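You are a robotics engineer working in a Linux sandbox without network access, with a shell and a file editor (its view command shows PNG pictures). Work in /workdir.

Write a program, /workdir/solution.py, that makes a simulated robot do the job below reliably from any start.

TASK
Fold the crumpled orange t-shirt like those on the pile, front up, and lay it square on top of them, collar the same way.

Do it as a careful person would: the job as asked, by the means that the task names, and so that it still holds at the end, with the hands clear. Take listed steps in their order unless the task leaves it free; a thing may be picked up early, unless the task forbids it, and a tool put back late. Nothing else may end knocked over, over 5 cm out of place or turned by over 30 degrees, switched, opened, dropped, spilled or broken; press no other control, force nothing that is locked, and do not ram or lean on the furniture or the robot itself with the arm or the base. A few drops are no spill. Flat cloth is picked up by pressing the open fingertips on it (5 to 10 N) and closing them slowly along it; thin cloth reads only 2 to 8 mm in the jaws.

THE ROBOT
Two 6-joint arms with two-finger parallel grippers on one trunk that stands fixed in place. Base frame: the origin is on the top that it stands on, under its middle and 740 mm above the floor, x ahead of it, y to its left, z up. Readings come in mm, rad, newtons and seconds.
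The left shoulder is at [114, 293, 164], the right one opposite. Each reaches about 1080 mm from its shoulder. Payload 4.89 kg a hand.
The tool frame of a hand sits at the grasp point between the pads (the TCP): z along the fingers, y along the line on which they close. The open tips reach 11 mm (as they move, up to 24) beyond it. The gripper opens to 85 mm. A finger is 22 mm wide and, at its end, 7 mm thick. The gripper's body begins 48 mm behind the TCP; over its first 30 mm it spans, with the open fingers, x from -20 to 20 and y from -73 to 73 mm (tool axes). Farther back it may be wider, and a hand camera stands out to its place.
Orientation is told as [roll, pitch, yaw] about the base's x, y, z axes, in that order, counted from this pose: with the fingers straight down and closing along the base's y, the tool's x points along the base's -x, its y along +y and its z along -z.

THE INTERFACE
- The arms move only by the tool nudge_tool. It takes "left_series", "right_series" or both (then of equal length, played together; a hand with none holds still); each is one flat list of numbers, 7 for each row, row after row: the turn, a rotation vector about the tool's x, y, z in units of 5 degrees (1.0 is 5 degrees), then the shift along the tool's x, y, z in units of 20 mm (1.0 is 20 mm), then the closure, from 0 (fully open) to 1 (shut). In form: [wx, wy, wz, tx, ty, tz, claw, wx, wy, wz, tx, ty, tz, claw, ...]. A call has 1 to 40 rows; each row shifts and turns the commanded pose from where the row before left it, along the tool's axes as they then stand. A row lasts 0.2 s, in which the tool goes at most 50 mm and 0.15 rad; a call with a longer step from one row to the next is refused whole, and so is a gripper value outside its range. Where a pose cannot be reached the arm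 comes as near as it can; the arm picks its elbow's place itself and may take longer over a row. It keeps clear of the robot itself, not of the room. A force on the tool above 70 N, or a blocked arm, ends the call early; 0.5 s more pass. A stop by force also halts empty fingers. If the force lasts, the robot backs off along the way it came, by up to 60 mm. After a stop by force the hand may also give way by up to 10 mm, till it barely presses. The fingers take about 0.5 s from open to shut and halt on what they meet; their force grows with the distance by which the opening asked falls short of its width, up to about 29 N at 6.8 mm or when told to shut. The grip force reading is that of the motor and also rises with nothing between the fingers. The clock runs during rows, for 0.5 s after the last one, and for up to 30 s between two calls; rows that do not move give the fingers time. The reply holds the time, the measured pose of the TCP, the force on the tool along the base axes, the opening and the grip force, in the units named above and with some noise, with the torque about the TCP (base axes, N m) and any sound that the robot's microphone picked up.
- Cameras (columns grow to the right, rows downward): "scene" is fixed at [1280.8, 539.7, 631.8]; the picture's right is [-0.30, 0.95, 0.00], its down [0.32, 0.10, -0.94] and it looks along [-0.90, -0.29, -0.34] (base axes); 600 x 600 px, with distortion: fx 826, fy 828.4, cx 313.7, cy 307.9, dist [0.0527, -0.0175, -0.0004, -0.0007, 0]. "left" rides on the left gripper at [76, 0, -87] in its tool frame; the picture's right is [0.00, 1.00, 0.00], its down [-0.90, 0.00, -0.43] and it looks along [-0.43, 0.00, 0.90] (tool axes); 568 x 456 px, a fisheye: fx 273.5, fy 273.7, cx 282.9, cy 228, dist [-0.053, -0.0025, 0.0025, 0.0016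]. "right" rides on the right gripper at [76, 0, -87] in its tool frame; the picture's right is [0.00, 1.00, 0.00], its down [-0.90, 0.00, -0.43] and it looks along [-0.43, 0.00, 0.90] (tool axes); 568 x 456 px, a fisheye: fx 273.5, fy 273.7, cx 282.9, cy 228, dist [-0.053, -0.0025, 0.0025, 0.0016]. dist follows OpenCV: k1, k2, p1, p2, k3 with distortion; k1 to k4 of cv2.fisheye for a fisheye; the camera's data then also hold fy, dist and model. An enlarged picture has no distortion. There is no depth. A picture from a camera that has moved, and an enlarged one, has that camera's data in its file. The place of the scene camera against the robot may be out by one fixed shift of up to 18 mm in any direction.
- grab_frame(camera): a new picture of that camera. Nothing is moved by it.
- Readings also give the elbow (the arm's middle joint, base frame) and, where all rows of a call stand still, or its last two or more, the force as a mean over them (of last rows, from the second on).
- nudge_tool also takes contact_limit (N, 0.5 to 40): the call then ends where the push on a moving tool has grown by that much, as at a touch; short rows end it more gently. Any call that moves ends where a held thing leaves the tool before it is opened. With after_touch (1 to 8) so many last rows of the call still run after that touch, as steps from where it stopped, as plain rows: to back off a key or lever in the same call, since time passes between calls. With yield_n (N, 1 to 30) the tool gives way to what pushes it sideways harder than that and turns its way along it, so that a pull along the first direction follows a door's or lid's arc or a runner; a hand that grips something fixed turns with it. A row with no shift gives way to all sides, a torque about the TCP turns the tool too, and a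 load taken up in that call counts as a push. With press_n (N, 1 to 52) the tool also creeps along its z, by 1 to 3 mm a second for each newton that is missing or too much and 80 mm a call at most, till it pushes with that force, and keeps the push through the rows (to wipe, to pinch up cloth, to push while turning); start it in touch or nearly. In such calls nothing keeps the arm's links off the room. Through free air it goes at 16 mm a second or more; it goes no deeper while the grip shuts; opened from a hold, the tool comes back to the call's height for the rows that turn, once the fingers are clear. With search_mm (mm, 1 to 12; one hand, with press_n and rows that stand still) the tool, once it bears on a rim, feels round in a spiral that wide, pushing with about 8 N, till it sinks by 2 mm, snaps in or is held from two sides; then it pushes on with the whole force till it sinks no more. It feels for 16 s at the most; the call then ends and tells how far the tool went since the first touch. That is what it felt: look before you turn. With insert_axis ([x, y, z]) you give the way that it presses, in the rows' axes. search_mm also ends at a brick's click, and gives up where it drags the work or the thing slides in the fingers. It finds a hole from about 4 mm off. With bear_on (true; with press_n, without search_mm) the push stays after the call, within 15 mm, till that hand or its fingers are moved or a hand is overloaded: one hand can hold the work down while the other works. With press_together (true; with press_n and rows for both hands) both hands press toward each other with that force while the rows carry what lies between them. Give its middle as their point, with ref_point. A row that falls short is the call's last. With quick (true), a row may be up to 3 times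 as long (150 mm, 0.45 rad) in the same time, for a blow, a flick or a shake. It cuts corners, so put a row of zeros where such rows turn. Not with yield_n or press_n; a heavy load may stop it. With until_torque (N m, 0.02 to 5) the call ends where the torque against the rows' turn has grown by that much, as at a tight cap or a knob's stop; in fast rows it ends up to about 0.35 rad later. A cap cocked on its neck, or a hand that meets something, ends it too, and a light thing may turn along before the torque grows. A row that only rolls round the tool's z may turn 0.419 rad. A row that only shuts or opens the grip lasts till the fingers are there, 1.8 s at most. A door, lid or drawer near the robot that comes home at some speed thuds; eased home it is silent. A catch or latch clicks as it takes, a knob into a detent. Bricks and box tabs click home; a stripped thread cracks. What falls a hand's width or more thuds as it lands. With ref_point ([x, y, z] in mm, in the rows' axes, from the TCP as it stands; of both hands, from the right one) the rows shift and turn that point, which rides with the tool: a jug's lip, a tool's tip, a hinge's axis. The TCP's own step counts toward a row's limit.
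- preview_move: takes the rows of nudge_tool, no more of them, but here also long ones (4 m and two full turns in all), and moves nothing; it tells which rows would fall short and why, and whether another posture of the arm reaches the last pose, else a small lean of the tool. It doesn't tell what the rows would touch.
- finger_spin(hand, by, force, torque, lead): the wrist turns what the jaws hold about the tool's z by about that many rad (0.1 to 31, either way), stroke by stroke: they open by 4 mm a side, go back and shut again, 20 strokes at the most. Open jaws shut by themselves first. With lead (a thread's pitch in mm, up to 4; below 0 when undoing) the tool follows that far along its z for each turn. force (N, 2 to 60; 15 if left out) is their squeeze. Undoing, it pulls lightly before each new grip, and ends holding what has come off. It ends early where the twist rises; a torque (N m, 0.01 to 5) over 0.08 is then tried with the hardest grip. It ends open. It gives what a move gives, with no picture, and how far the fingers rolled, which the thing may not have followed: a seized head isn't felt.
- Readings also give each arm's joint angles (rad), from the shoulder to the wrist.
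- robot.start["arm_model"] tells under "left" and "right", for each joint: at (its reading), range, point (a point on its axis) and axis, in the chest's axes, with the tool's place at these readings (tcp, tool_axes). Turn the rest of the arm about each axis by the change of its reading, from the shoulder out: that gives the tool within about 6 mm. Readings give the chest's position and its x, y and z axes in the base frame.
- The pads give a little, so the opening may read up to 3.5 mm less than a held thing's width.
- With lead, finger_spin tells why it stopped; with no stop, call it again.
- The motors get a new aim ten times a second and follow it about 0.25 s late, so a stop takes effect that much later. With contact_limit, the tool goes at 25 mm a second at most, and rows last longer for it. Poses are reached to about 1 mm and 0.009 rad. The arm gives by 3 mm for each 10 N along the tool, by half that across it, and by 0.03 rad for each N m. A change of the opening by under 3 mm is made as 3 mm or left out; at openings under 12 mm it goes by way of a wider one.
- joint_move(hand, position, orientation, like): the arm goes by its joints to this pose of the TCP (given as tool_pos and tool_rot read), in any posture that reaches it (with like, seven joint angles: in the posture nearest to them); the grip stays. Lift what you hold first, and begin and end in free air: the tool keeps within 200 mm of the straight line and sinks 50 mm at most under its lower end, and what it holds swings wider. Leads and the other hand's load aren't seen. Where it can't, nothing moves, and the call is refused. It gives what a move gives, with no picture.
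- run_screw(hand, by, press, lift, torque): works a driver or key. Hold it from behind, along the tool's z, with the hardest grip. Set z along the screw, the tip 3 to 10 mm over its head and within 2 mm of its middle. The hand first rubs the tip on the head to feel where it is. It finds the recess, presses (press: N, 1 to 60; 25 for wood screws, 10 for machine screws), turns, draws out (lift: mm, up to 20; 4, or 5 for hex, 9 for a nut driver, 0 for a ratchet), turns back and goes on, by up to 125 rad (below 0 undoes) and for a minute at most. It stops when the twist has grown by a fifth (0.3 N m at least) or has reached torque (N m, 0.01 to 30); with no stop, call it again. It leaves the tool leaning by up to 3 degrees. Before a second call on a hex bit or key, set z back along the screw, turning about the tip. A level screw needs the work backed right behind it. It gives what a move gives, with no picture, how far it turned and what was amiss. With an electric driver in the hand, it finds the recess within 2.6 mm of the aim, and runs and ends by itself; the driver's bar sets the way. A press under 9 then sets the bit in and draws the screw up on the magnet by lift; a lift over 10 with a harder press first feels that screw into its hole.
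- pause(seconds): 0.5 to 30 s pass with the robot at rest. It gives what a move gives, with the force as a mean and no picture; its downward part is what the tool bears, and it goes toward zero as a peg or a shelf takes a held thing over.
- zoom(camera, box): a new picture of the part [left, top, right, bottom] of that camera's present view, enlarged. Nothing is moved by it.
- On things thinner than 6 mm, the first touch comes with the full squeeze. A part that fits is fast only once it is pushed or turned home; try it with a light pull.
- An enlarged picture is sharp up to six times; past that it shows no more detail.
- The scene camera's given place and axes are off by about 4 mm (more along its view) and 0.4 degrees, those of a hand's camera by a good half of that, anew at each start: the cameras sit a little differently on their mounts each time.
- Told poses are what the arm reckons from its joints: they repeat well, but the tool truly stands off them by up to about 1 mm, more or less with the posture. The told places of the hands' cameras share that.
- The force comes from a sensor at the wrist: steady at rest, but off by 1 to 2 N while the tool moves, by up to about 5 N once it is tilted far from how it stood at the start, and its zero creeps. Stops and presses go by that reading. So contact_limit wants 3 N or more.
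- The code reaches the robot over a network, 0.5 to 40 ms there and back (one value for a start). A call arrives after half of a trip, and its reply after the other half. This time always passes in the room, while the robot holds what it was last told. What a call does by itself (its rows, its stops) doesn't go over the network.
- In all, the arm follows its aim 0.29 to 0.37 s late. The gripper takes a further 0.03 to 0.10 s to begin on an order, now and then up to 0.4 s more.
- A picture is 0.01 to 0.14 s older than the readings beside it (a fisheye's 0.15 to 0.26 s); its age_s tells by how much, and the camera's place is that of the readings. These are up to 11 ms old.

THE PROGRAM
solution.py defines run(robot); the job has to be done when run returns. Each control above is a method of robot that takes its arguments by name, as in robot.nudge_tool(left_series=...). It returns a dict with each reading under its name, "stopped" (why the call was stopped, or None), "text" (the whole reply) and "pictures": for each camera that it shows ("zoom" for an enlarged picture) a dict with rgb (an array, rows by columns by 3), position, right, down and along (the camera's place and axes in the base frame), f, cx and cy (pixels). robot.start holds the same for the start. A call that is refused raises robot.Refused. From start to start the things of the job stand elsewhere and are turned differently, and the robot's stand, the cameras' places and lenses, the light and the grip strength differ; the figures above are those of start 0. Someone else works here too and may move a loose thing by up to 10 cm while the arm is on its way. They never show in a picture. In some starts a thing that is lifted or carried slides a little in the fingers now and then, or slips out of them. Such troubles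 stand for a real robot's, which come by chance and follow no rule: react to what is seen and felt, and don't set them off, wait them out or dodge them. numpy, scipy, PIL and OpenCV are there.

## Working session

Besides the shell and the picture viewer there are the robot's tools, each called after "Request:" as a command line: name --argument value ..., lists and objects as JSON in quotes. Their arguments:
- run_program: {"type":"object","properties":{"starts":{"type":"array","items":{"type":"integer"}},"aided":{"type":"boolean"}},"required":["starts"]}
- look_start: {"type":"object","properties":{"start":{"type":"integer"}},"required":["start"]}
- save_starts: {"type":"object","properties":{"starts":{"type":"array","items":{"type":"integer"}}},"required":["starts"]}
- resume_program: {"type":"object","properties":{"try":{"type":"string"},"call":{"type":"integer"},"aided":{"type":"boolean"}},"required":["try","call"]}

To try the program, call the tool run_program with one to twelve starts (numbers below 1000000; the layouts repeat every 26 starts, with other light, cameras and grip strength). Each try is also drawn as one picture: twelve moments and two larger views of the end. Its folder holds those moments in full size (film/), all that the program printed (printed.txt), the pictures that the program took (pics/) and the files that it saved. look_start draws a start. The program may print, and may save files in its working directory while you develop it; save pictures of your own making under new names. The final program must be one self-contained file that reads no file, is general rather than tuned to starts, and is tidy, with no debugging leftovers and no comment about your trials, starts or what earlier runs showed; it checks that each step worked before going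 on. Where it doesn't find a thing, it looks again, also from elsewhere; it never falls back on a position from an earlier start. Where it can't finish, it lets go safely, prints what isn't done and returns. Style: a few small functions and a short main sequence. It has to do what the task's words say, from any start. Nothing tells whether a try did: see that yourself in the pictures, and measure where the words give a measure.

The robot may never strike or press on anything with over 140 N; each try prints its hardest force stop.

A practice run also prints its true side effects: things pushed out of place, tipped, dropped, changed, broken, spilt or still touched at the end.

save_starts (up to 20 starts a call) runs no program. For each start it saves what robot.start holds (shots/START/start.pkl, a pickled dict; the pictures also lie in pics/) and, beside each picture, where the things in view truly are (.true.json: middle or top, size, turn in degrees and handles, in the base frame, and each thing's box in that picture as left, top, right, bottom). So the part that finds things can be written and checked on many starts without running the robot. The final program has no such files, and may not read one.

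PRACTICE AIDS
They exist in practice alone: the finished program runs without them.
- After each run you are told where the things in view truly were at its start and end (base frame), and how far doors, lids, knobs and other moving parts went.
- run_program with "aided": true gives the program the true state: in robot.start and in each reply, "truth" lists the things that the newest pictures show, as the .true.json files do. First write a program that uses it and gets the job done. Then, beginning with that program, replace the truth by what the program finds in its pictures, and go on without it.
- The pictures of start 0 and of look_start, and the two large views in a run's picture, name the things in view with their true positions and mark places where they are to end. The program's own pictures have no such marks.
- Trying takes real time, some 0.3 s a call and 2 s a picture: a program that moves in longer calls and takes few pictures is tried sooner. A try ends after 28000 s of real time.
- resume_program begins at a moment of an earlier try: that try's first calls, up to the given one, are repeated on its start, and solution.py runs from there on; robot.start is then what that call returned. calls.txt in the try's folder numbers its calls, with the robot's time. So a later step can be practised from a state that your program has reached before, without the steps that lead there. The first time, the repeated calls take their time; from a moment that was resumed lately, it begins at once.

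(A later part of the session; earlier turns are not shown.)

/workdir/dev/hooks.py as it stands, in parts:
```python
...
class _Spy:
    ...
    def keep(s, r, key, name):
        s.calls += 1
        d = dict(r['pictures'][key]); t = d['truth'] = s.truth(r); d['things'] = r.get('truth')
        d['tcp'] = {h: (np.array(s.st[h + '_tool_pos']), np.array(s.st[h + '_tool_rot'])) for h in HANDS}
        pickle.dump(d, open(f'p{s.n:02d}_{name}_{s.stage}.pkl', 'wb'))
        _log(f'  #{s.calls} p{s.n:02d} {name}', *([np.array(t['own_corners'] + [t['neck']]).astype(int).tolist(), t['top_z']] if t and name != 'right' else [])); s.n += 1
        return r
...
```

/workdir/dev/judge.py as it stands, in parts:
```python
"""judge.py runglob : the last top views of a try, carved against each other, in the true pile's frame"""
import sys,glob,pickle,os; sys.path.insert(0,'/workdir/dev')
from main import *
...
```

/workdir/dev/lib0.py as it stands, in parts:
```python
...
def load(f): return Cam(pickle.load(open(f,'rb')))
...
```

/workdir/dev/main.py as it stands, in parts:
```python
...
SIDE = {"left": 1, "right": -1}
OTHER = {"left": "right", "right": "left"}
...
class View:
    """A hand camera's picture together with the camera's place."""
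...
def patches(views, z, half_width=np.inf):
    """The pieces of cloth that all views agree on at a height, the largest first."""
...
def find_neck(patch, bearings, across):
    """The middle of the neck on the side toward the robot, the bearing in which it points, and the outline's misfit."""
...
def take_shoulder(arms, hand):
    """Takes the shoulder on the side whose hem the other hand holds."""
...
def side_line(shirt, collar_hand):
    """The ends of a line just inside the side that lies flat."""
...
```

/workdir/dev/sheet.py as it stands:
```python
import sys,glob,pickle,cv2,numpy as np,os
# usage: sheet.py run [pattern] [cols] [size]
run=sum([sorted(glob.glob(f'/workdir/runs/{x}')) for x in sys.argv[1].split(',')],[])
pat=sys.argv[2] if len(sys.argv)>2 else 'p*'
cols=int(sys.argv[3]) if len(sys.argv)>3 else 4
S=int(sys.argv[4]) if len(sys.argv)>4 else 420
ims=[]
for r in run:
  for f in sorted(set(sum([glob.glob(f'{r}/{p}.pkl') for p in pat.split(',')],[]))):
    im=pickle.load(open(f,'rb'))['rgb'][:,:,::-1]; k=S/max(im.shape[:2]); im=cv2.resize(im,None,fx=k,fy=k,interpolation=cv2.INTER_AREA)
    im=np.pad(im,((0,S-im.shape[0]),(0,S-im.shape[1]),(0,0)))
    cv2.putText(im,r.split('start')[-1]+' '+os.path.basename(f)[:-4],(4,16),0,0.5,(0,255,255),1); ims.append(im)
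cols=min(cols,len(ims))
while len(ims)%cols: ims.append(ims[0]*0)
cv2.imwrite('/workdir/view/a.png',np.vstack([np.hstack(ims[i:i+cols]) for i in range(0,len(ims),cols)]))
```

View /workdir/view/b.png

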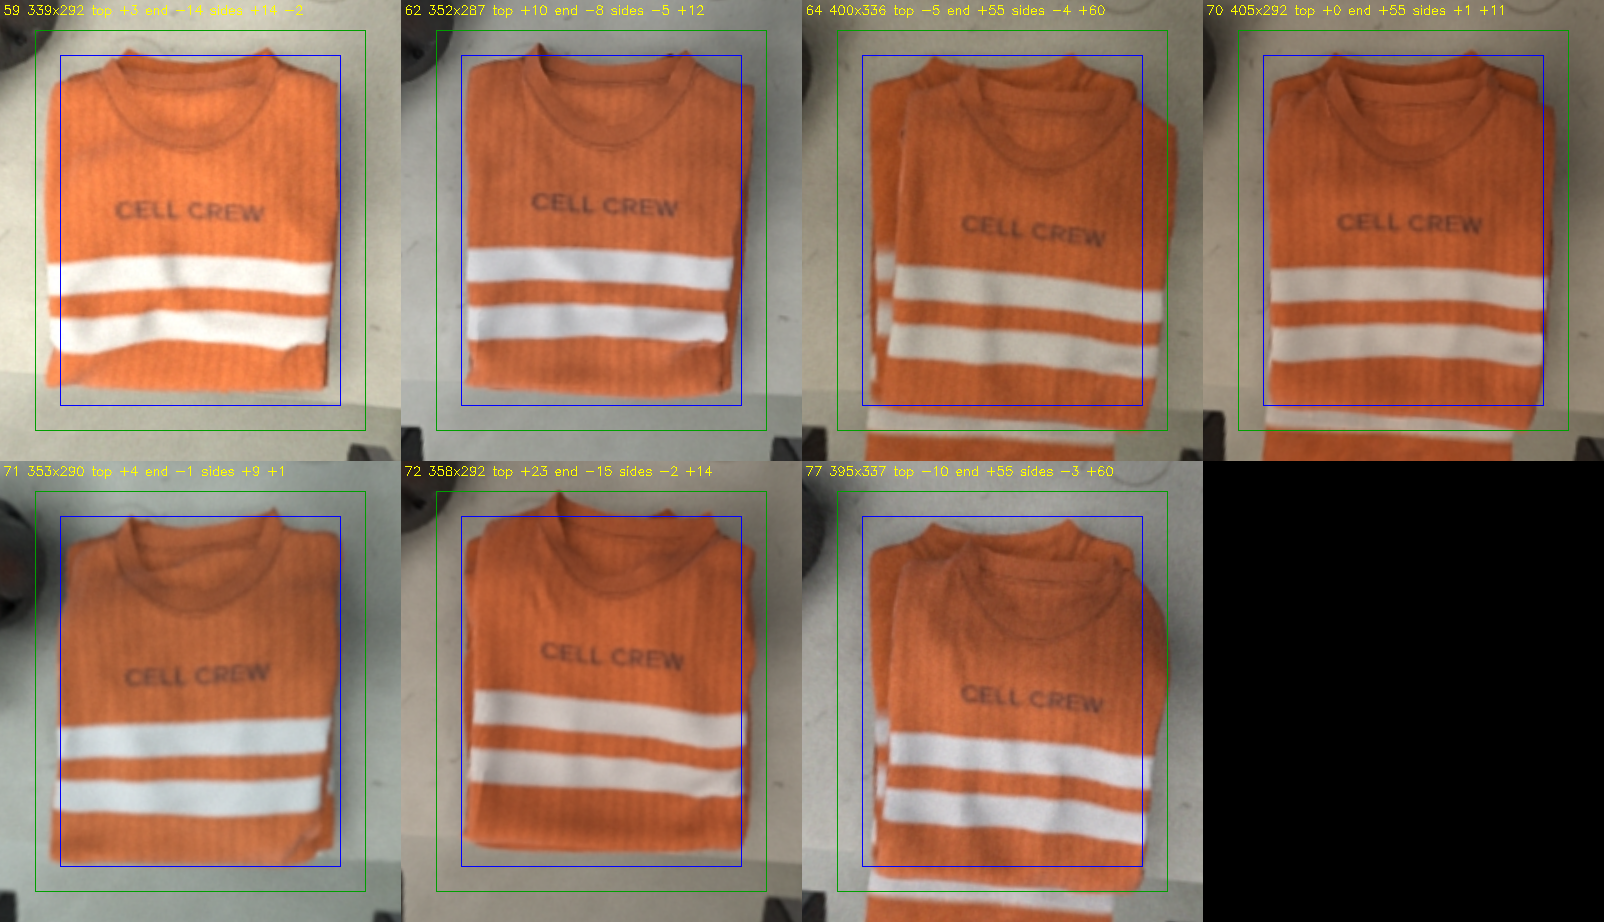

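```bash
cd /workdir; for k in 63 75 56; do echo "--- $k"; cat runs/026_start$k/log.txt | grep -vE 'right$' | cut -c1-165 | sed -n '9,$p'; done | head -210; python dev/sheet.py '026_start63,026_start75' '*left_pick_up,*take_shoulder,*take_side' 4 390
```

```text
--- 63
  folded_shape -> Rectangle(centre=([ 146., -671.]), collar=([ 1., -0.]), length=360.0, width=278.0)
  survey -> Bench(edge=430, pile=Rectangle(centre=([ 146., -671.]), collar=([ 1., -0.]), length=360.0, width=278.0), home=None)
== pick_up
  #11 mv9 t=9.8 r=24 L[380 190 430] F[ 0.9  0.6 -0.3] w85.3 R[ 379 -190  430] F[0.6 0.3 0.1] w85.3 
  #12 p06 left [[149, -10, 2], [96, -87, 2], [218, -59, 1], [65, 78, 1], [197, -11, 3]] 126.0
  #14 mv4 t=11.8 r=29 L[452 500 420] F[ 0.6  0.4 -0.3] w85.3 
  #15 mv10 t=14.4 r=58 R[ 183 -132   24] F[0.6 0.4 2.7] w60.9 
  #16 mv6 t=16.3 r=121 R[ 184 -131   28] F[0.7 0.8 7.4] w8.4 
== spread_diagonal
  #17 mv4 t=17.8 r=177 R[ 184 -131  177] F[ 0.4  0.1 -0.7] w8.4 
  #18 mv31 t=24.7 r=357 L[462  29 333] F[ 0.6  0.8 -1.4] w85.3 R[ 324 -165 1020] F[ 4.1 -0.8  1.2] w8.1 
  #19 mv2 t=25.7 r=378 L[465  29 333] F[ 0.2  0.3 -1. ] w85.3 
  #20 p08 left [[241, -142, 636], [389, -197, 931], [305, -191, 648], [344, -56, 415], [355, -157, 503]] 1048.0
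  #21 mv3 t=27.1 r=408 L[358  72 333] F[ 0.8  0.2 -1.3] w85.3 
  #22 p09 left [[240, -142, 636], [388, -197, 931], [304, -191, 649], [344, -57, 415], [353, -157, 503]] 1048.0
  lowest_corner -> [398.5 -0.8 391.8]
  #23 mv13 t=30.5 r=480 L[297  40 337] F[-2.   0.2 -3.7] w85.3 
  #24 p10 left [[241, -140, 635], [388, -197, 931], [305, -191, 648], [348, -56, 415], [355, -157, 503]] 1048.0
  lowest_corner -> [346.5 -46.8 419.8]
  #25 mv5 t=32.4 r=517 L[346 -47 420] F[-1.7  0.2 -3.5] w85.3 
  #26 mv3 t=33.7 r=538 L[346 -47 429] F[-2.   0.2 -3.7] w2.3 
  #27 mv13 t=37.2 r=638 L[300 307 620] F[ 0.7 -0.4 -0.4] w2.3 R[ 300 -307  621] F[-0.3  2.5 -1.5] w8.1 
  #28 mv14 t=40.1 r=697 L[301 343 619] F[ 0.9 -3.5 -0.9] w2.3 R[ 301 -344  620] F[ 0.1  5.3 -1.8] w8.1 stopped in row 12 (left hand): the force on the tool changed b
  stretch -> 686.7
  #29 mv7 t=42.2 r=744 R[ 311 -360  718] F[-0.2  1.3 -0.7] w40.3 
  #30 mv5 t=43.9 r=766 R[ 450 -498  419] F[ 0.7 -0.1  0. ] w85.3 
  #31 mv29 t=50.3 r=870 L[ 321  166 1020] F[-2.6  0.1 -5.2] w2.3 R[462 -29 332] F[1.9 0.2 0.1] w85.3 
  #32 mv2 t=51.4 r=882 R[462 -28 334] F[2.1 0.6 0.2] w85.3 
  #34 mv3 t=52.7 r=900 R[355 -72 335] F[2.3 1.1 0.1] w85.3 
  lowest_corner -> [259.9 128.6 247.6]
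  #36 mv9 t=55.3 r=937 R[203  42 239] F[2.5 0.4 0.4] w85.3 
  lowest_corner -> [270.8 110.5 251.6]
  #38 mv4 t=56.8 r=955 R[271 111 252] F[ 2.6 -0.3  0.8] w85.3 
  #39 mv3 t=58.7 r=978 R[270 110 261] F[2.4 0.  0.1] w2.9 
  #40 mv13 t=62.0 r=1048 L[300 386 621] F[ 0.5 -1.3 -1. ] w2.3 R[ 300 -386  620] F[ 0.8  1.9 -0.8] w2.9 
  #41 mv14 t=65.0 r=1095 L[301 425 620] F[ 0.5 -3.4 -1.4] w2.3 R[ 301 -424  619] F[ 0.8  4.8 -1. ] w2.9 stopped in row 12 (left hand): the force on the tool changed 
  stretch -> 848.7
  spread_diagonal -> left
== lay_yoke
  #42 mv21 t=69.9 r=1190 L[335 375  50] F[ 0.1 -0.6 -0.4] w2.3 R[ 347 -328  431] F[ 0.1  1.1 -0.7] w2.9 
  #43 mv7 t=72.0 r=1233 L[336 390 148] F[ 0.4  0.7 -0.7] w39.7 
== take_shoulder
  #44 mv8 t=74.3 r=1272 L[341 130 400] F[ 0.5  0.4 -0.3] w85.3 
  #45 p14 left [[323, -245, 14], [350, -349, 413], [297, -325, 1], [330, 218, 7], [259, 4, 2]] 440.0
  find_neck -> (([266., 18.]), np.int64(154), (1.4))
  #46 mv10 t=77.2 r=1329 L[ 245 -206   29] F[ 1.  -0.3  0.2] w44.7 
  #47 mv6 t=79.5 r=1381 L[ 247 -206   27] F[-0.2  0.6  2.8] w5.5 
  #48 mv9 t=81.9 r=1443 L[233 -94 439] F[ 0.6  0.1 -1.8] w2.9 
  #49 mv9 t=84.4 r=1496 L[331 245 610] F[ 0.2 -0.4 -1.6] w3.2 R[ 330 -244  610] F[ 0.6  0.4 -1.4] w2.9 
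  #50 mv28 t=88.4 r=1566 L[332 304 610] F[ 0.6 -1.5 -1.4] w3.2 R[ 329 -303  610] F[ 1.   2.  -1.3] w2.9 stopped in row 17 (right hand): the force on the tool changed
  stretch -> 607.0
== lay_open
  #51 mv24 t=94.0 r=1667 L[201 290  66] F[ 0.4 -0.3 -1.3] w2.9 R[ 199 -291   66] F[1.8 0.3 1.4] w2.9 
  #52 mv7 t=96.1 r=1701 L[249 275 139] F[ 0.4 -0.9 -1.7] w40.3 R[ 246 -275  139] F[1.5 0.6 0.2] w40.0 
== take_side
  #53 mv8 t=98.4 r=1715 L[382 190 429] F[ 0.2  0.1 -0.8] w85.3 R[ 381 -190  430] F[ 0.8 -0.5 -0.6] w85.3 
  #54 p15 left [[298, -214, 4], [179, -295, 4], [114, 216, 5], [490, 213, 4], [143, 356, 2]] 59.0
  !! the shirt does not lie open
== clear_up
== finish
END 98.4
--- 75
  folded_shape -> Rectangle(centre=([ 140.6, -675.1]), collar=([1., 0.]), length=364.9, width=280.5)
  survey -> Bench(edge=430, pile=Rectangle(centre=([ 140.6, -675.1]), collar=([1., 0.]), length=364.9, width=280.5), home=None)
== pick_up
  #11 mv9 t=9.7 r=27 L[379 190 430] F[-0.2  0.1 -0.8] w85.1 R[ 382 -190  429] F[-0.1 -0.1 -0.3] w85.1 
  #12 p06 left [[154, 30, 2], [75, -23, 2], [200, -41, 1], [107, 142, 1], [197, 11, 3]] 125.0
  #14 mv4 t=11.7 r=34 R[ 450 -500  421] F[ 0.1  0.2 -0.4] w85.1 
  #15 mv9 t=14.1 r=49 L[119 146  24] F[ 0.1 -0.1  0.7] w60.5 
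  #16 mv6 t=15.9 r=82 L[120 146  25] F[-0.1 -0.2  1.4] w7.6 
  pick_up -> left
== spread_diagonal
  #17 mv4 t=17.4 r=125 L[119 146 180] F[-0.1 -1.  -0.6] w7.1 
  #18 mv32 t=24.4 r=325 L[ 324  164 1019] F[ 2.3 -2.4  1.4] w6.9 R[462 -28 334] F[-1.3  0.2 -0.1] w85.1 
  #19 mv2 t=25.5 r=339 R[465 -30 334] F[-1.5  0.5 -0.2] w85.1 
  #21 mv3 t=26.9 r=368 R[357 -74 333] F[ 0.   0.2 -0.1] w85.1 
  lowest_corner -> [286.9 142.8 307.1]
  #23 mv10 t=29.6 r=422 R[224  52 272] F[ 1.7  0.2 -0.1] w85.1 
  lowest_corner -> [275.9 157.8 307.1]
  #25 mv5 t=31.4 r=455 R[276 158 307] F[0.7 0.2 0.2] w85.1 
  #26 mv3 t=33.3 r=484 R[276 158 316] F[1.4 0.1 0.4] w2.3 
  #27 mv21 t=38.1 r=636 L[301 359 621] F[ 0.8 -1.8 -1.3] w4.4 R[ 300 -356  621] F[-0.7  1.6 -0.7] w2.3 
  #28 mv14 t=41.0 r=693 L[301 395 622] F[-0.2 -4.6 -1.3] w4.4 R[ 300 -393  621] F[-0.4  4.3 -0.7] w2.3 stopped in row 11 (left hand): the force on the tool changed b
  stretch -> 787.7
  spread_diagonal -> left
== lay_yoke
  #29 mv21 t=45.9 r=822 L[336 347  50] F[ 0.  -1.3  0.3] w4.4 R[ 348 -300  402] F[-0.6  1.  -1.2] w2.3 
  #30 mv7 t=47.9 r=862 L[338 362 148] F[-0.1 -0.6  0.1] w40.5 
== take_shoulder
  #31 mv8 t=50.2 r=897 L[340 131 401] F[-0.1  0.5 -1. ] w85.1 
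  #32 p11 left [[327, -188, 10], [361, -321, 395], [285, -278, 1], [274, 221, 20], [300, 18, 1]] 428.0
  find_neck -> (([302., 42.]), np.int64(162), (4.0))
  #33 mv10 t=53.6 r=977 L[ 299 -186   37] F[ 3.9 -2.5 23.4] w44.9 
  #34 mv6 t=56.1 r=1040 L[ 300 -183   36] F[ 3.6 -4.3 28.1] w5.5 
  #35 mv9 t=58.6 r=1106 L[298 -90 431] F[-0.4 -0.7 -1.9] w4.8 
  #36 mv9 t=61.1 r=1164 L[327 233 612] F[  0.7 -53.8   0.2] w3.2 R[ 329 -232  610] F[-1.  52.5 -1.5] w2.3 
  #37 mv28 t=62.3 r=1192 L[326 229 612] F[  0.6 -31.   -0.1] w2.8 R[ 328 -228  610] F[-0.3 30.1 -1.5] w2.3 stopped in row 3 (right hand): the force on the tool chang
  stretch -> 456.4
== lay_open
  #38 mv25 t=68.0 r=1340 L[202 231  67] F[  0.9 -36.8  -1.5] w2.8 R[ 201 -224   66] F[-2.6 37.7 -1. ] w2.1 
  #39 mv7 t=70.1 r=1394 L[247 222 138] F[-1.2  0.4 -1.8] w40.5 R[ 247 -216  138] F[-1.4  1.  -0.9] w40.7 
== take_side
  #40 mv8 t=72.4 r=1406 L[382 190 429] F[-0.5 -0.4 -1.3] w85.1 R[ 381 -189  429] F[-0.2  0.1 -0.3] w85.1 
  #41 p12 left [[69, 98, 2], [127, 131, 64], [382, 14, 6], [277, 239, 1], [389, 145, 2]] 86.0
  !! the shirt does not lie open
== clear_up
== finish
END 72.4
--- 56
  #9 p04 left [[189, 37, 2], [271, 83, 2], [148, 111, 1], [227, -79, 1], [147, 59, 3]] 125.0
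  folded_shape -> Rectangle(centre=([120. , 721.7]), collar=([-1., -0.]), length=345.3, width=280.4)
  survey -> Bench(edge=(316.0), pile=Rectangle(centre=([120. , 721.7]), collar=([-1., -0.]), length=345.3, width=280.4), home=None)
== pick_up
  #11 mv9 t=11.0 r=27 L[380 190 430] F[ 0.6 -0.1 -0.3] w85.3 R[ 380 -190  429] F[1.6 0.1 0.1] w85.3 
  #12 p06 left [[189, 37, 2], [271, 83, 2], [148, 111, 1], [227, -79, 1], [147, 59, 3]] 125.0
  #14 mv4 t=13.6 r=35 L[451 499 420] F[ 0.2 -0.1 -0.1] w85.3 
  #15 mv12 t=16.6 r=46 R[216 -87  23] F[ 0.5 -0.1  0.4] w60.5 
  #16 mv6 t=18.4 r=83 R[215 -85  25] F[ 0.8 -0.1  0.1] w6.1 
== spread_diagonal
  #17 mv4 t=19.8 r=127 R[214 -86 180] F[-0.2  0.1 -0.7] w6.1 
  #18 mv30 t=27.2 r=286 L[431  29 333] F[-0.1  0.  -1.2] w85.3 R[ 290 -164 1020] F[ 3.2 -1.4 -2.8] w5.7 
  #19 mv2 t=28.2 r=303 L[430  31 334] F[ 0.   0.1 -1.3] w85.3 
  #20 p08 left [[363, -84, 497], [223, -214, 262], [314, -173, 330], [314, -164, 1029], [363, -121, 652]] 1048.0
  #21 mv3 t=29.4 r=329 L[324  74 334] F[-0.2  0.2 -1.4] w85.3 
  #22 p09 left [[352, -72, 497], [232, -220, 261], [314, -165, 329], [314, -164, 1029], [358, -113, 652]] 1048.0
  lowest_corner -> [ 240.8 -206.1 283.7]
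  #23 mv7 t=31.8 r=369 L[216 -99 248] F[-0.5  0.8 -2.5] w85.3 
  #24 p10 left [[357, -75, 497], [233, -214, 260], [316, -166, 329], [314, -165, 1029], [361, -115, 652]] 1048.0
  lowest_corner -> [ 242.8 -204.2 283.7]
  #25 mv4 t=33.3 r=392 L[ 243 -204  284] F[-0.5  0.8 -2.5] w85.3 
  #26 mv3 t=34.5 r=409 L[ 242 -205  293] F[-1.   0.4 -2.3] w2.3 
  #27 mv15 t=38.1 r=530 L[297 371 617] F[ 0.  -1.5 -0.9] w2.3 R[ 300 -368  620] F[ 0.7  1.6 -0.2] w5.7 
  #28 mv14 t=40.8 r=575 L[297 405 616] F[ 0.  -3.4 -1. ] w2.3 R[ 301 -403  621] F[ 0.4  3.8 -1.2] w5.7 stopped in row 11 (right hand): the force on the tool changed 
  stretch -> 807.8
== lay_yoke
  #29 mv21 t=45.7 r=666 L[289 310 412] F[ 0.1 -1.2 -1.1] w2.3 R[ 280 -355   50] F[0.9 1.2 0. ] w5.7 
  #30 mv7 t=47.7 r=717 R[ 290 -371  147] F[ 0.7  0.2 -0.1] w40.3 
== take_shoulder
  #31 mv7 t=49.7 r=748 R[ 341 -130  400] F[0.5 0.3 0. ] w85.3 
  find_neck -> (([238., 132.]), np.int64(-168), (7.8))
  !! the shoulders do not lie open
  #33 mv7 t=51.9 r=781 R[ 357 -131  498] F[0.6 0.2 0.5] w40.3 
  #34 mv5 t=54.3 r=816 R[ 450 -499  419] F[-0.3 -0.2  0.1] w85.3 
== spread_diagonal
  #35 mv29 t=61.6 r=927 L[ 288  165 1020] F[-0.7  1.5 -4.2] w2.3 R[431 -30 334] F[3.9 0.8 0.7] w85.3 
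  #36 mv2 t=62.5 r=940 R[429 -28 334] F[4.4 1.4 0.2] w85.3 
  #38 mv3 t=64.0 r=957 R[321 -72 333] F[3.5 0.6 0.3] w85.3 
  lowest_corner -> [262.2 164.8 256.2]
  #40 mv7 t=66.4 r=988 R[232  60 221] F[ 4.5 -0.9 -0.4] w85.3 
  lowest_corner -> [271.8 143.2 264.2]
  #42 mv4 t=67.8 r=1011 R[272 142 265] F[ 3.2 -0.6 -0.8] w85.3 
  #43 mv3 t=69.6 r=1039 R[272 143 273] F[ 3.7 -0.7 -0.6] w2.3 
  #44 mv16 t=73.4 r=1144 L[299 378 620] F[-0.1 -1.8 -0.7] w2.3 R[ 299 -380  619] F[ 1.3  2.9 -0.4] w2.3 
  #45 mv14 t=75.8 r=1188 L[300 406 620] F[ 0.4 -4.6 -0.3] w2.3 R[ 300 -407  618] F[ 0.3  4.5 -0.6] w2.3 stopped in row 9 (right hand): the force on the tool changed 
  stretch -> 812.5
  spread_diagonal -> left
== lay_yoke
  #46 mv21 t=80.7 r=1306 L[277 357  50] F[ 0.3 -1.3  0.2] w2.3 R[ 290 -311  414] F[ 0.8  1.1 -1.2] w2.3 
  #47 mv7 t=82.7 r=1351 L[287 373 148] F[ 0.2 -0.4 -0.1] w39.9 
== take_shoulder
  #48 mv7 t=84.7 r=1392 L[341 131 400] F[ 0.4 -0.1  0.2] w85.3 
  #49 p15 left [[266, -92, 5], [237, 206, 3], [175, -69, 2], [292, -348, 422], [292, -348, 117]] 443.0
  find_neck -> (([196., -44.]), np.int64(170), (6.1))
  !! the shoulders do not lie open
== clear_up
  #50 mv7 t=87.0 r=1434 L[357 132 498] F[ 0.2 -0.2  0.3] w40.3 
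  #51 mv5 t=89.4 r=1473 L[451 498 419] F[0.5 0.  0. ] w85.3 
  #52 mv6 t=91.4 r=1523 R[330  -1 601] F[ 0.4 -0.1 -1.1] w2.3 
  #53 mv9 t=93.8 r=1583 R[ 198 -100  120] F[ 1.3 -0.2 -0.9] w2.3 
  #54 mv7 t=95.8 r=1652 R[ 198 -100  221] F[ 0.2  0.3 -0.6] w39.9 
== finish
END 95.8
```

View /workdir/view/a.png

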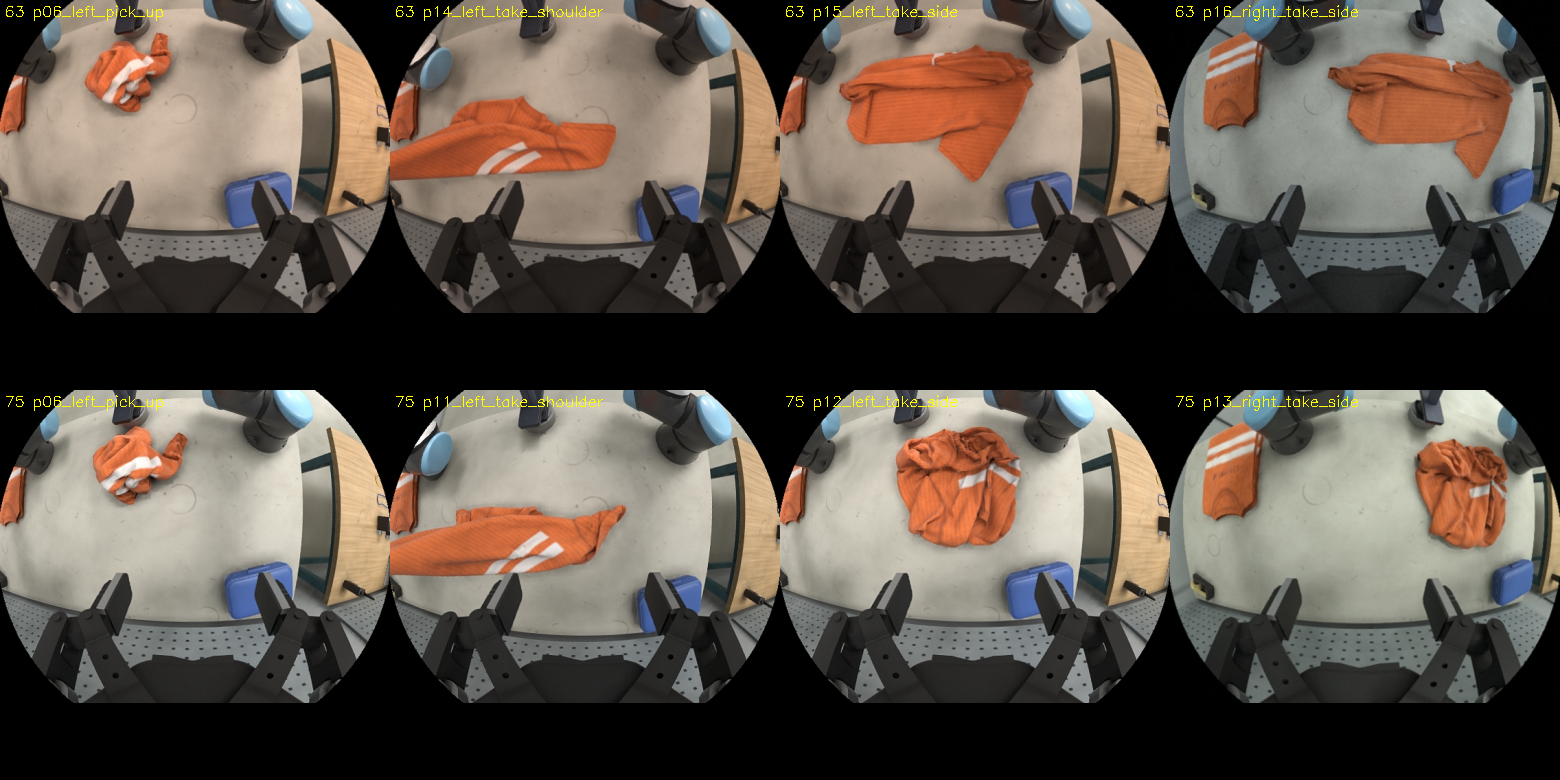

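View /workdir/runs/026_start63/film.png

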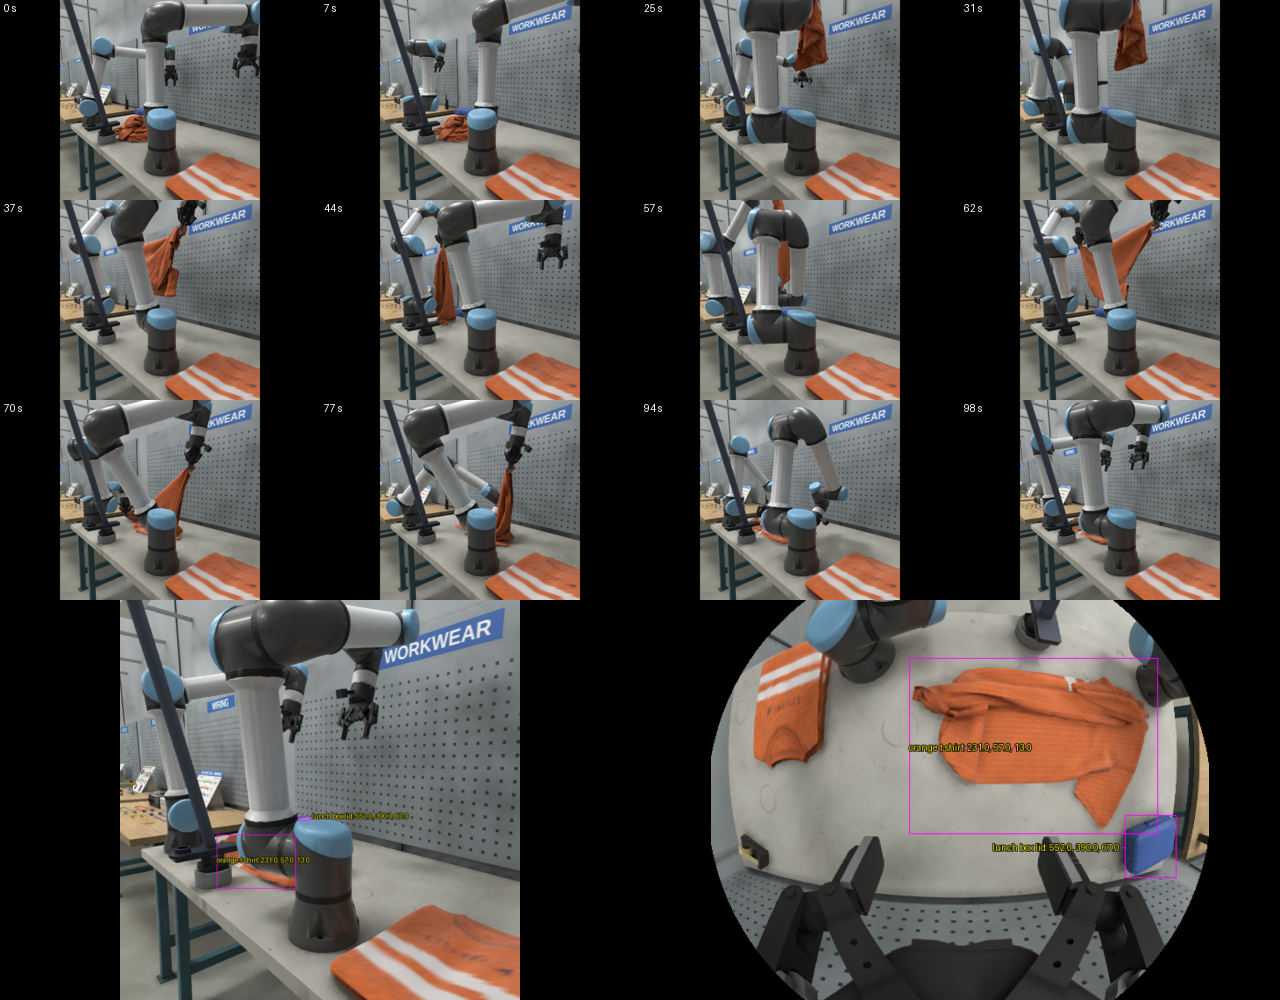

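```bash
cd /workdir; python dev/sheet.py '026_start56,026_start71,026_start52,026_start62' '*take_shoulder,*left_take_side' 4 390; cat > /tmp/t.py <<'EOF'
import sys,glob,pickle; sys.path.insert(0,'/workdir/dev')
from main import *
import main
np.set_printoptions(suppress=True,precision=0,linewidth=200)
L=lambda p:[View(pickle.load(open(f,'rb'))) for f in sorted(glob.glob('/workdir/runs/'+p+'.pkl'))]
s=[p for p in patches(L('026_start63/*take_side'),5,560) if abs(p.centre[1])<460][0]
main.require=lambda *a:0
print(s.area,side_line(s,'left'))
for f in sorted(glob.glob('/workdir/runs/02[2-6]*/*take_shoulder.pkl')):
    d=pickle.load(open(f,'rb')); t=d['truth']; h='left' if '_left_' in f else 'right'; side=SIDE[h]
    s=[p for p in patches([View(d)],5,560) if abs(p.centre[1])<460][0]
    n,b,m=find_neck(s, side * np.arange(138, 172, 2), side * np.arange(0, 180, 4))
    print(f.split('/')[-2],h,d['tcp'][OTHER[h]][0],n,b,round(m,1),'truth',np.array(t['neck']),np.array(t['own_corners']).ravel())
EOF
python /tmp/t.py
```

```text
160472.0 {'left': array([370., 259.]), 'right': array([ 332., -203.])}
022_start1 right [401. 309. 411.] [224. -84.] -152 3.3 truth [216. -73.   2.] [ 413.  233.    2.  406.  327.  381.  227.  237.    1.  491. -230.  -26.]
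022_start1006 right [374. 311. 415.] [294.  50.] -162 8.0 truth [ 406.  113. -202.] [ 426.  363.  -23.  375.  327.  392.  289.   93.    1.  495.  293. -361.]
022_start1006 left [ 374. -317.  421.] [394. 144.] 144 2.4 truth [ 310. -350.   88.] [ 354. -143.    2.  402.  163.    7.  193.  -52.    1.  374. -335.  399.]
022_start1008 right [401. 301. 405.] [222. -62.] -150 1.6 truth [221. -61.   2.] [ 368.  252.    2.  397.  320.  387.  218.  252.    1.  470. -236.    0.]
022_start1013 right [376. 312. 414.] [228. -60.] -152 1.4 truth [226. -55.   2.] [ 288.  325.    8.  375.  341.  400.  211.  284.    1.  371. -222.   10.]
022_start1014 right [372. 299. 402.] [224. -62.] -148 1.6 truth [227. -64.   2.] [ 285.  287.   18.  370.  328.  373.  217.  257.    1.  378. -218.    3.]
022_start12 right [374. 309. 411.] [252. -50.] -140 2.7 truth [256. -52.   2.] [ 358.  264.    2.  375.  331.  392.  236.  250.    1.  479. -114.  -54.]
022_start12 right [374. 309. 411.] [340.  72.] -146 5.7 truth [ 407.  174. -231.] [ 387.  297.    2.  376.  331.  392.  323.  115.    1.  501.  247. -348.]
022_start12 left [ 373. -310.  413.] [324. 240.] 168 2.9 truth [ 343. -330.  107.] [ 251.  -61.    6.  332.  251.    3.  201.  -76.    1.  366. -335.  359.]
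022_start17 right [398. 305. 408.] [238. -68.] -150 4.6 truth [238. -69.   2.] [ 441.  272.    2.  410.  324.  388.  259.  234.    1.  493. -156.  -15.]
022_start26 right [374. 305. 408.] [228. -50.] -146 2.4 truth [226. -49.   2.] [ 372.  279.    2.  364.  324.  386.  229.  250.    1.  473. -158.   -5.]
022_start27 right [400. 312. 416.] [240. -80.] -144 4.1 truth [232. -72.   2.] [ 392.  283.    2.  405.  327.  398.  227.  236.    1.  496. -119.   11.]
022_start7 right [399. 304. 406.] [220. -86.] -148 3.5 truth [216. -83.   2.] [ 376.  279.    2.  401.  321.  386.  204.  241.    1.  488. -212.  -13.]
022_start8 right [373. 305. 408.] [248. -64.] -144 1.6 truth [249. -66.   2.] [ 281.  335.   14.  364.  323.  379.  234.  273.    1.  386. -163.   25.]
022_start9 right [399. 306. 409.] [240. -52.] -152 3.3 truth [238. -54.   2.] [ 341.  263.    9.  410.  330.  392.  249.  271.    1.  371. -135.    8.]
023_start1 right [365. 305. 407.] [256. -68.] -144 5.4 truth [242. -51.   3.] [ 372.  301.    2.  371.  332.  396.  246.  241.    1.  365. -236.    6.]
023_start1006 right [339. 305. 409.] [242. -78.] -148 4.9 truth [232. -56.   2.] [ 321.  243.   10.  345.  336.  395.  236.  283.    1.  311. -265.    2.]
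023_start1008 right [365. 303. 406.] [216. -92.] -152 2.7 truth [208. -81.   2.] [ 408.  257.    2.  373.  317.  378.  210.  227.    1.  377. -282.    3.]
023_start1013 right [340. 306. 408.] [240. -70.] -146 2.2 truth [235. -44.   2.] [ 311.  331.   16.  332.  334.  372.  207.  269.    1.  312. -239.    7.]
023_start11 left [ 347. -317.  421.] [284.   4.] 156 1.3 truth [277.  -4.   2.] [ 305. -298.   18.  339. -336.  411.  291. -320.    1.  294.  223.    9.]
023_start12 right [338. 308. 410.] [242. -70.] -148 5.1 truth [233. -45.  11.] [ 359.  265.    2.  347.  325.  404.  260.  226.    1.  325. -259.    3.]
023_start17 right [363. 310. 412.] [216. -96.] -148 1.7 truth [211. -90.   2.] [ 278.  172.   11.  371.  319.  389.  183.  217.    5.  349. -281.    1.]
023_start19 right [315. 296. 398.] [218. -94.] -150 3.5 truth [214. -61.  34.] [ 370.  252.   -4.  311.  327.  381.  215.  208.    1.  292. -282.    6.]
023_start26 right [338. 304. 406.] [216. -70.] -152 3.0 truth [202. -40.   2.] [ 389.  262.    3.  339.  318.  395.  206.  234.    1.  345. -264.    1.]
023_start7 right [363. 313. 415.] [230. -82.] -150 5.2 truth [224. -76.   2.] [ 378.  229.    2.  368.  327.  396.  249.  211.    1.  365. -288.    1.]
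023_start8 right [340. 306. 407.] [228. -76.] -150 4.3 truth [221. -58.   2.] [ 324.  306.   10.  342.  335.  375.  222.  251.    1.  319. -254.    3.]
023_start9 right [364. 305. 408.] [238. -70.] -148 2.1 truth [229. -60.   2.] [ 320.  259.   12.  352.  327.  371.  222.  281.    1.  360. -250.    8.]
024_start11 left [ 348. -323.  426.] [276.  34.] 154 1.6 truth [266.  17.   8.] [ 271. -257.   11.  351. -341.  412.  263. -305.    1.  321.  200.   16.]
024_start13 right [363. 301. 404.] [228. -78.] -146 3.0 truth [222. -68.   2.] [ 377.  275.    2.  354.  321.  390.  230.  239.    1.  390. -260.    3.]
024_start14 right [340. 309. 412.] [224. -82.] -150 3.4 truth [210. -46.   4.] [ 361.  249.    2.  345.  324.  399.  228.  215.    1.  340. -265.    3.]
024_start15 right [338. 298. 401.] [224. -84.] -148 3.9 truth [215. -66.  18.] [ 360.  258.    2.  346.  323.  381.  226.  224.    1.  337. -268.    2.]
024_start16 right [361. 314. 416.] [228. -70.] -148 4.6 truth [222. -50.   2.] [ 338.  212.    2.  352.  327.  386.  233.  238.    1.  375. -265.    4.]
024_start2 right [365. 303. 406.] [232. -48.] -150 2.3 truth [233. -50.   2.] [ 301.  303.   18.  379.  332.  388.  237.  282.    1.  360. -238.    6.]
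024_start21 right [363. 298. 402.] [238. -82.] -144 5.1 truth [221. -60.   9.] [ 378.  307.    2.  364.  326.  383.  239.  228.    1.  372. -242.    3.]
024_start21 right [363. 298. 402.] [226. -68.] -148 5.0 truth [219. -58.   2.] [ 378.  307.    2.  365.  325.  383.  236.  234.    1.  372. -242.    3.]
024_start24 right [363. 301. 405.] [240. -82.] -146 3.0 truth [225. -58.   2.] [ 385.  317.    8.  371.  327.  386.  233.  235.    1.  388. -232.   22.]
024_start3 right [364. 307. 409.] [232. -50.] -146 2.0 truth [228. -47.   2.] [ 307.  277.   10.  371.  339.  392.  222.  277.    1.  379. -242.    5.]
024_start5 right [363. 308. 411.] [214. -70.] -152 6.4 truth [215. -68.   2.] [ 400.  287.    2.  372.  322.  383.  232.  222.    1.  398. -245.    1.]
024_start6 right [338. 306. 408.] [218. -94.] -148 5.7 truth [209. -75.   2.] [ 363.  232.    2.  336.  329.  375.  223.  210.    1.  347. -276.    2.]
026_start52 right [340. 300. 403.] [214. -90.] -146 2.6 truth [201. -76.   7.] [ 369.  249.    2.  344.  322.  388.  193.  229.    1.  324. -283.    4.]
026_start56 right [289. 310. 412.] [238. 132.] -168 7.8 truth [ 318.  237. -261.] [ 221.  245.   18.  283.  335.  389.  233.  128.    6.  349.  263. -350.]
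026_start56 left [ 290. -311.  414.] [196. -44.] 170 6.1 truth [ 292. -348.  117.] [ 266.  -92.    5.  237.  206.    3.  175.  -69.    2.  292. -348.  422.]
026_start59 right [361. 315. 417.] [214. -68.] -146 2.0 truth [216. -60.   2.] [ 256.  229.    6.  358.  332.  395.  167.  259.    1.  382. -258.   10.]
026_start62 right [364. 302. 406.] [240. -68.] -146 4.9 truth [232. -52.  20.] [ 373.  292.    2.  366.  331.  399.  255.  236.    1.  370. -247.    4.]
026_start63 left [ 347. -328.  431.] [266.  18.] 154 1.4 truth [259.   4.   2.] [ 323. -245.   14.  350. -349.  413.  297. -325.    1.  330.  218.    7.]
026_start64 right [340. 297. 400.] [ 208. -100.] -150 4.0 truth [194. -82.   2.] [ 357.  254.    2.  347.  317.  385.  215.  216.    1.  342. -287.   11.]
026_start70 right [339. 302. 405.] [230. -72.] -144 5.0 truth [219. -50.  11.] [ 355.  297.    5.  348.  331.  388.  229.  241.    1.  340. -248.    4.]
026_start71 right [315. 296. 400.] [228. -56.] -146 4.2 truth [216. -40.   6.] [ 219.  326.   22.  320.  324.  394.  219.  243.    1.  289. -232.    6.]
026_start72 right [362. 302. 405.] [214. -90.] -148 4.0 truth [206. -73.   2.] [ 391.  267.    2.  357.  316.  390.  213.  219.    1.  374. -268.    1.]
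026_start74 right [339. 312. 414.] [224. -80.] -146 4.0 truth [213. -66.   2.] [ 353.  257.    2.  339.  328.  397.  213.  220.    1.  332. -268.    3.]
026_start75 left [ 348. -300.  403.] [302.  42.] 162 4.0 truth [300.  18.   1.] [ 327. -188.   10.  361. -321.  395.  285. -278.    1.  274.  221.   20.]
026_start77 right [340. 304. 407.] [226. -66.] -150 2.3 truth [219. -57.  11.] [ 303.  277.   11.  342.  333.  379.  211.  269.    1.  328. -252.    3.]
```

View /workdir/view/a.png

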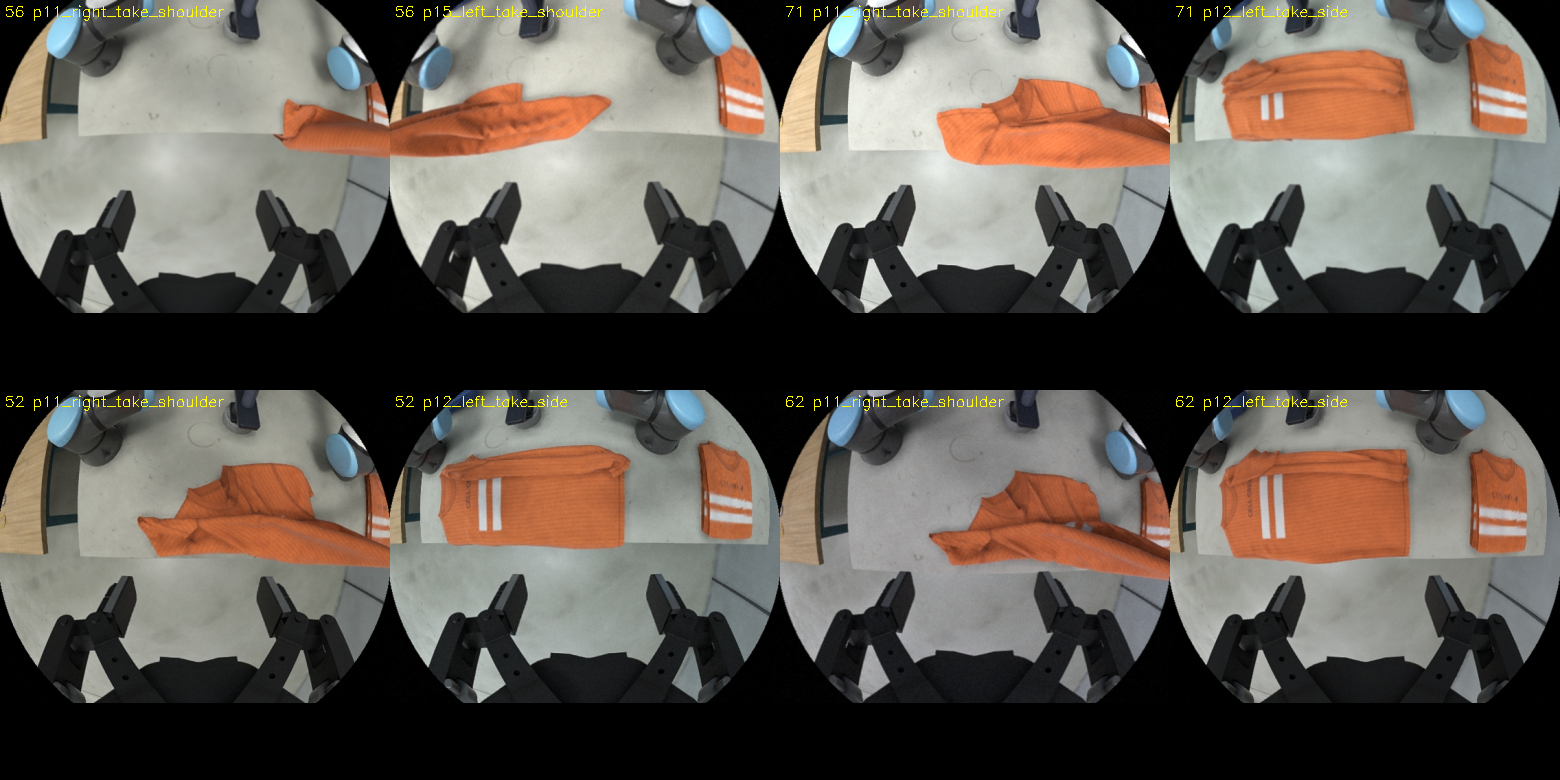

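```bash
cd /workdir; python - <<'EOF'
import glob,cv2,numpy as np,pickle
rows=[]
for p in ('zoom_inspect','zoom_pat'):
    rows.append(np.hstack([cv2.resize(pickle.load(open(sorted(glob.glob(f'runs/026_start{r}/p*{p}.pkl'))[-1],'rb'))['rgb'][...,::-1],(640,640))[150:560,90:] for r in (59,62,72)]))
cv2.imwrite('view/a.png',np.vstack(rows))
EOF
sed -n '/== pat/,$p' runs/026_start59/log.txt | cut -c1-170;  sed -n '/== lay_on_pile/,/== finish/p' runs/026_start71/log.txt | cut -c1-170
```

```text
== pat
  #91 mv17 t=185.8 r=2886 L[160 750 123] F[ 0.2 -2.7  1.3] w40.5 
  #92 mv8 t=188.2 r=2888 L[410 665 442] F[-0.4 -1.   1.1] w85.1 
  #93 p28 left [[145, 595, 47], [149, 692, 53], [232, 609, 64], [250, 709, 57], [132, 647, 41]] 83.0
== pat
  #94 mv24 t=193.9 r=2928 L[425 568 121] F[0.1 0.1 0.2] w40.5 
  #95 mv6 t=195.8 r=2931 L[410 664 440] F[-0.1 -1.9  0.8] w84.7 
  #96 p29 left [[145, 595, 47], [149, 692, 53], [232, 609, 64], [250, 709, 57], [132, 647, 41]] 79.0
  #97 p30 right
  #98 p31 zoom [[145, 595, 47], [149, 692, 53], [232, 609, 64], [250, 709, 57], [132, 647, 41]] 79.0
END 195.8
== lay_on_pile
  tight 0 12/34
  #67 mv34 t=138.0 r=2369 L[366 767 306] F[ 0.1 -4.3  0.5] w12.5 R[365 560 290] F[2.6 7.8 1.2] w8.0 
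  #68 mv11 t=141.2 r=2480 L[223 768 100] F[ 0.  -2.9  2.1] w12.2 R[222 562  89] F[1.1 6.6 1.2] w7.7 
  #69 mv9 t=144.6 r=2539 L[262 769 216] F[-0.1  0.5  1.4] w60.5 R[256 515 180] F[0.6 4.3 1.7] w60.5 
  #70 mv9 t=147.8 r=2543 R[454   2 429] F[-0.4 -0.3 -0.4] w85.1 
== push_pile
  #71 mv29 t=155.1 r=2579 L[498 651 160] F[0.  0.5 0.3] w83.5 
== pull_straight
  #72 mv12 t=158.1 r=2582 L[418 676 439] F[0.1 0.4 0.5] w83.5 
  #73 p20 left [[134, 616, 65], [128, 731, 56], [148, 611, 89], [176, 717, 61], [109, 685, 41]] 110.0
  pile_under -> Rectangle(centre=([269. , 676.1]), collar=([-1., -0.]), length=386.0, width=286.0)
  #74 mv13 t=161.6 r=2603 L[359 808  70] F[0.1 0.  1. ] w49.9 R[346 550  64] F[2.1 2.2 6.5] w50.6 
  #75 mv6 t=164.0 r=2674 L[359 811  71] F[-0.5 -0.2  0.9] w3.8 R[346 549  65] F[1.5 4.3 7.3] w4.8 
  #76 mv8 t=167.1 r=2762 L[442 804  76] F[-1.  -0.1  0.5] w3.8 R[448 543  68] F[1.3 3.9 3.1] w4.5 
  #77 mv9 t=169.5 r=2789 L[440 824 202] F[-0.1  0.1 -0.3] w60.5 R[450 491 168] F[2.7 3.2 1.8] w60.2 
  #78 mv9 t=172.1 r=2792 R[453   0 432] F[-0.4  0.  -0.2] w85.1 
== lies_square
  #79 mv7 t=174.1 r=2793 L[411 676 440] F[0.2 0.8 0.7] w84.8 
  #80 p21 left [[196, 610, 56], [190, 729, 52], [220, 606, 68], [260, 717, 62], [125, 676, 41]] 94.0
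  square 4.0 9.0 [-31.9  27.6 -24.7  -8.6]
  lies_square -> False
== pull_straight
  #81 mv3 t=175.6 r=2796 L[409 676 440] F[0.2 0.7 0.6] w84.8 
  #82 p22 left [[196, 610, 56], [190, 729, 52], [220, 606, 68], [260, 717, 62], [125, 676, 41]] 94.0
  pile_under -> Rectangle(centre=([270.1, 667.7]), collar=([-1., -0.]), length=386.0, width=286.0)
  #83 mv13 t=178.9 r=2810 L[470 786  69] F[0.  0.4 2.4] w49.9 R[456 537  66] F[1.8 2.8 3.3] w49.9 
  #84 mv6 t=180.8 r=2848 L[469 786  68] F[-0.1  0.3  0.7] w0.0 R[454 535  67] F[1.6 2.9 4.6] w4.5 
  #85 mv7 t=182.8 r=2875 L[468 786 169] F[-0.1  0.4  0.3] w40.0 R[455 489 144] F[1.8 3.1 1.9] w39.7 
  #86 mv7 t=184.8 r=2878 L[410 669 439] F[0.4 0.3 0.9] w85.1 
  #87 p23 left [[197, 610, 55], [191, 729, 52], [220, 607, 68], [261, 717, 62], [126, 676, 41]] 93.0
  pile_under -> Rectangle(centre=([274.1, 672.2]), collar=([-1., 0.]), length=386.0, width=286.0)
  #88 mv9 t=187.4 r=2892 L[473 782  69] F[0.  0.  1.7] w49.9 R[462 536  66] F[1.6 2.7 2.3] w49.9 
  #89 mv6 t=189.8 r=2923 L[472 784  68] F[0.1 0.4 0.7] w0.0 R[463 533  66] F[1.2 4.  3.2] w3.8 
  #90 mv7 t=191.8 r=2947 L[473 785 169] F[0.1 0.2 0.4] w40.0 R[462 488 144] F[2.4 3.5 1.4] w40.3 
  #91 mv7 t=193.9 r=2950 L[414 673 440] F[0.3 0.4 0.9] w85.1 
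  #92 p24 left [[200, 609, 55], [192, 729, 52], [223, 606, 68], [262, 716, 62], [129, 674, 41]] 93.0
  pile_under -> Rectangle(centre=([278.1, 664.8]), collar=([-1., -0.]), length=386.0, width=286.0)
  #93 mv9 t=196.5 r=2962 L[471 789  69] F[0.  0.1 1.4] w49.6 R[466 539  66] F[1.7 2.  2. ] w50.6 
  #94 mv6 t=198.9 r=2995 L[471 787  69] F[0.1 0.4 1.1] w0.0 R[466 536  66] F[1.2 3.2 3.4] w3.2 
  #95 mv7 t=201.1 r=3012 L[470 787 168] F[0.  0.5 0.5] w39.7 R[467 490 144] F[2.6 2.7 2.2] w40.3 
== clear_up
== push_pile
  #96 mv24 t=206.5 r=3046 L[384 656 160] F[0.1 0.3 0.2] w85.1 
== finish
```

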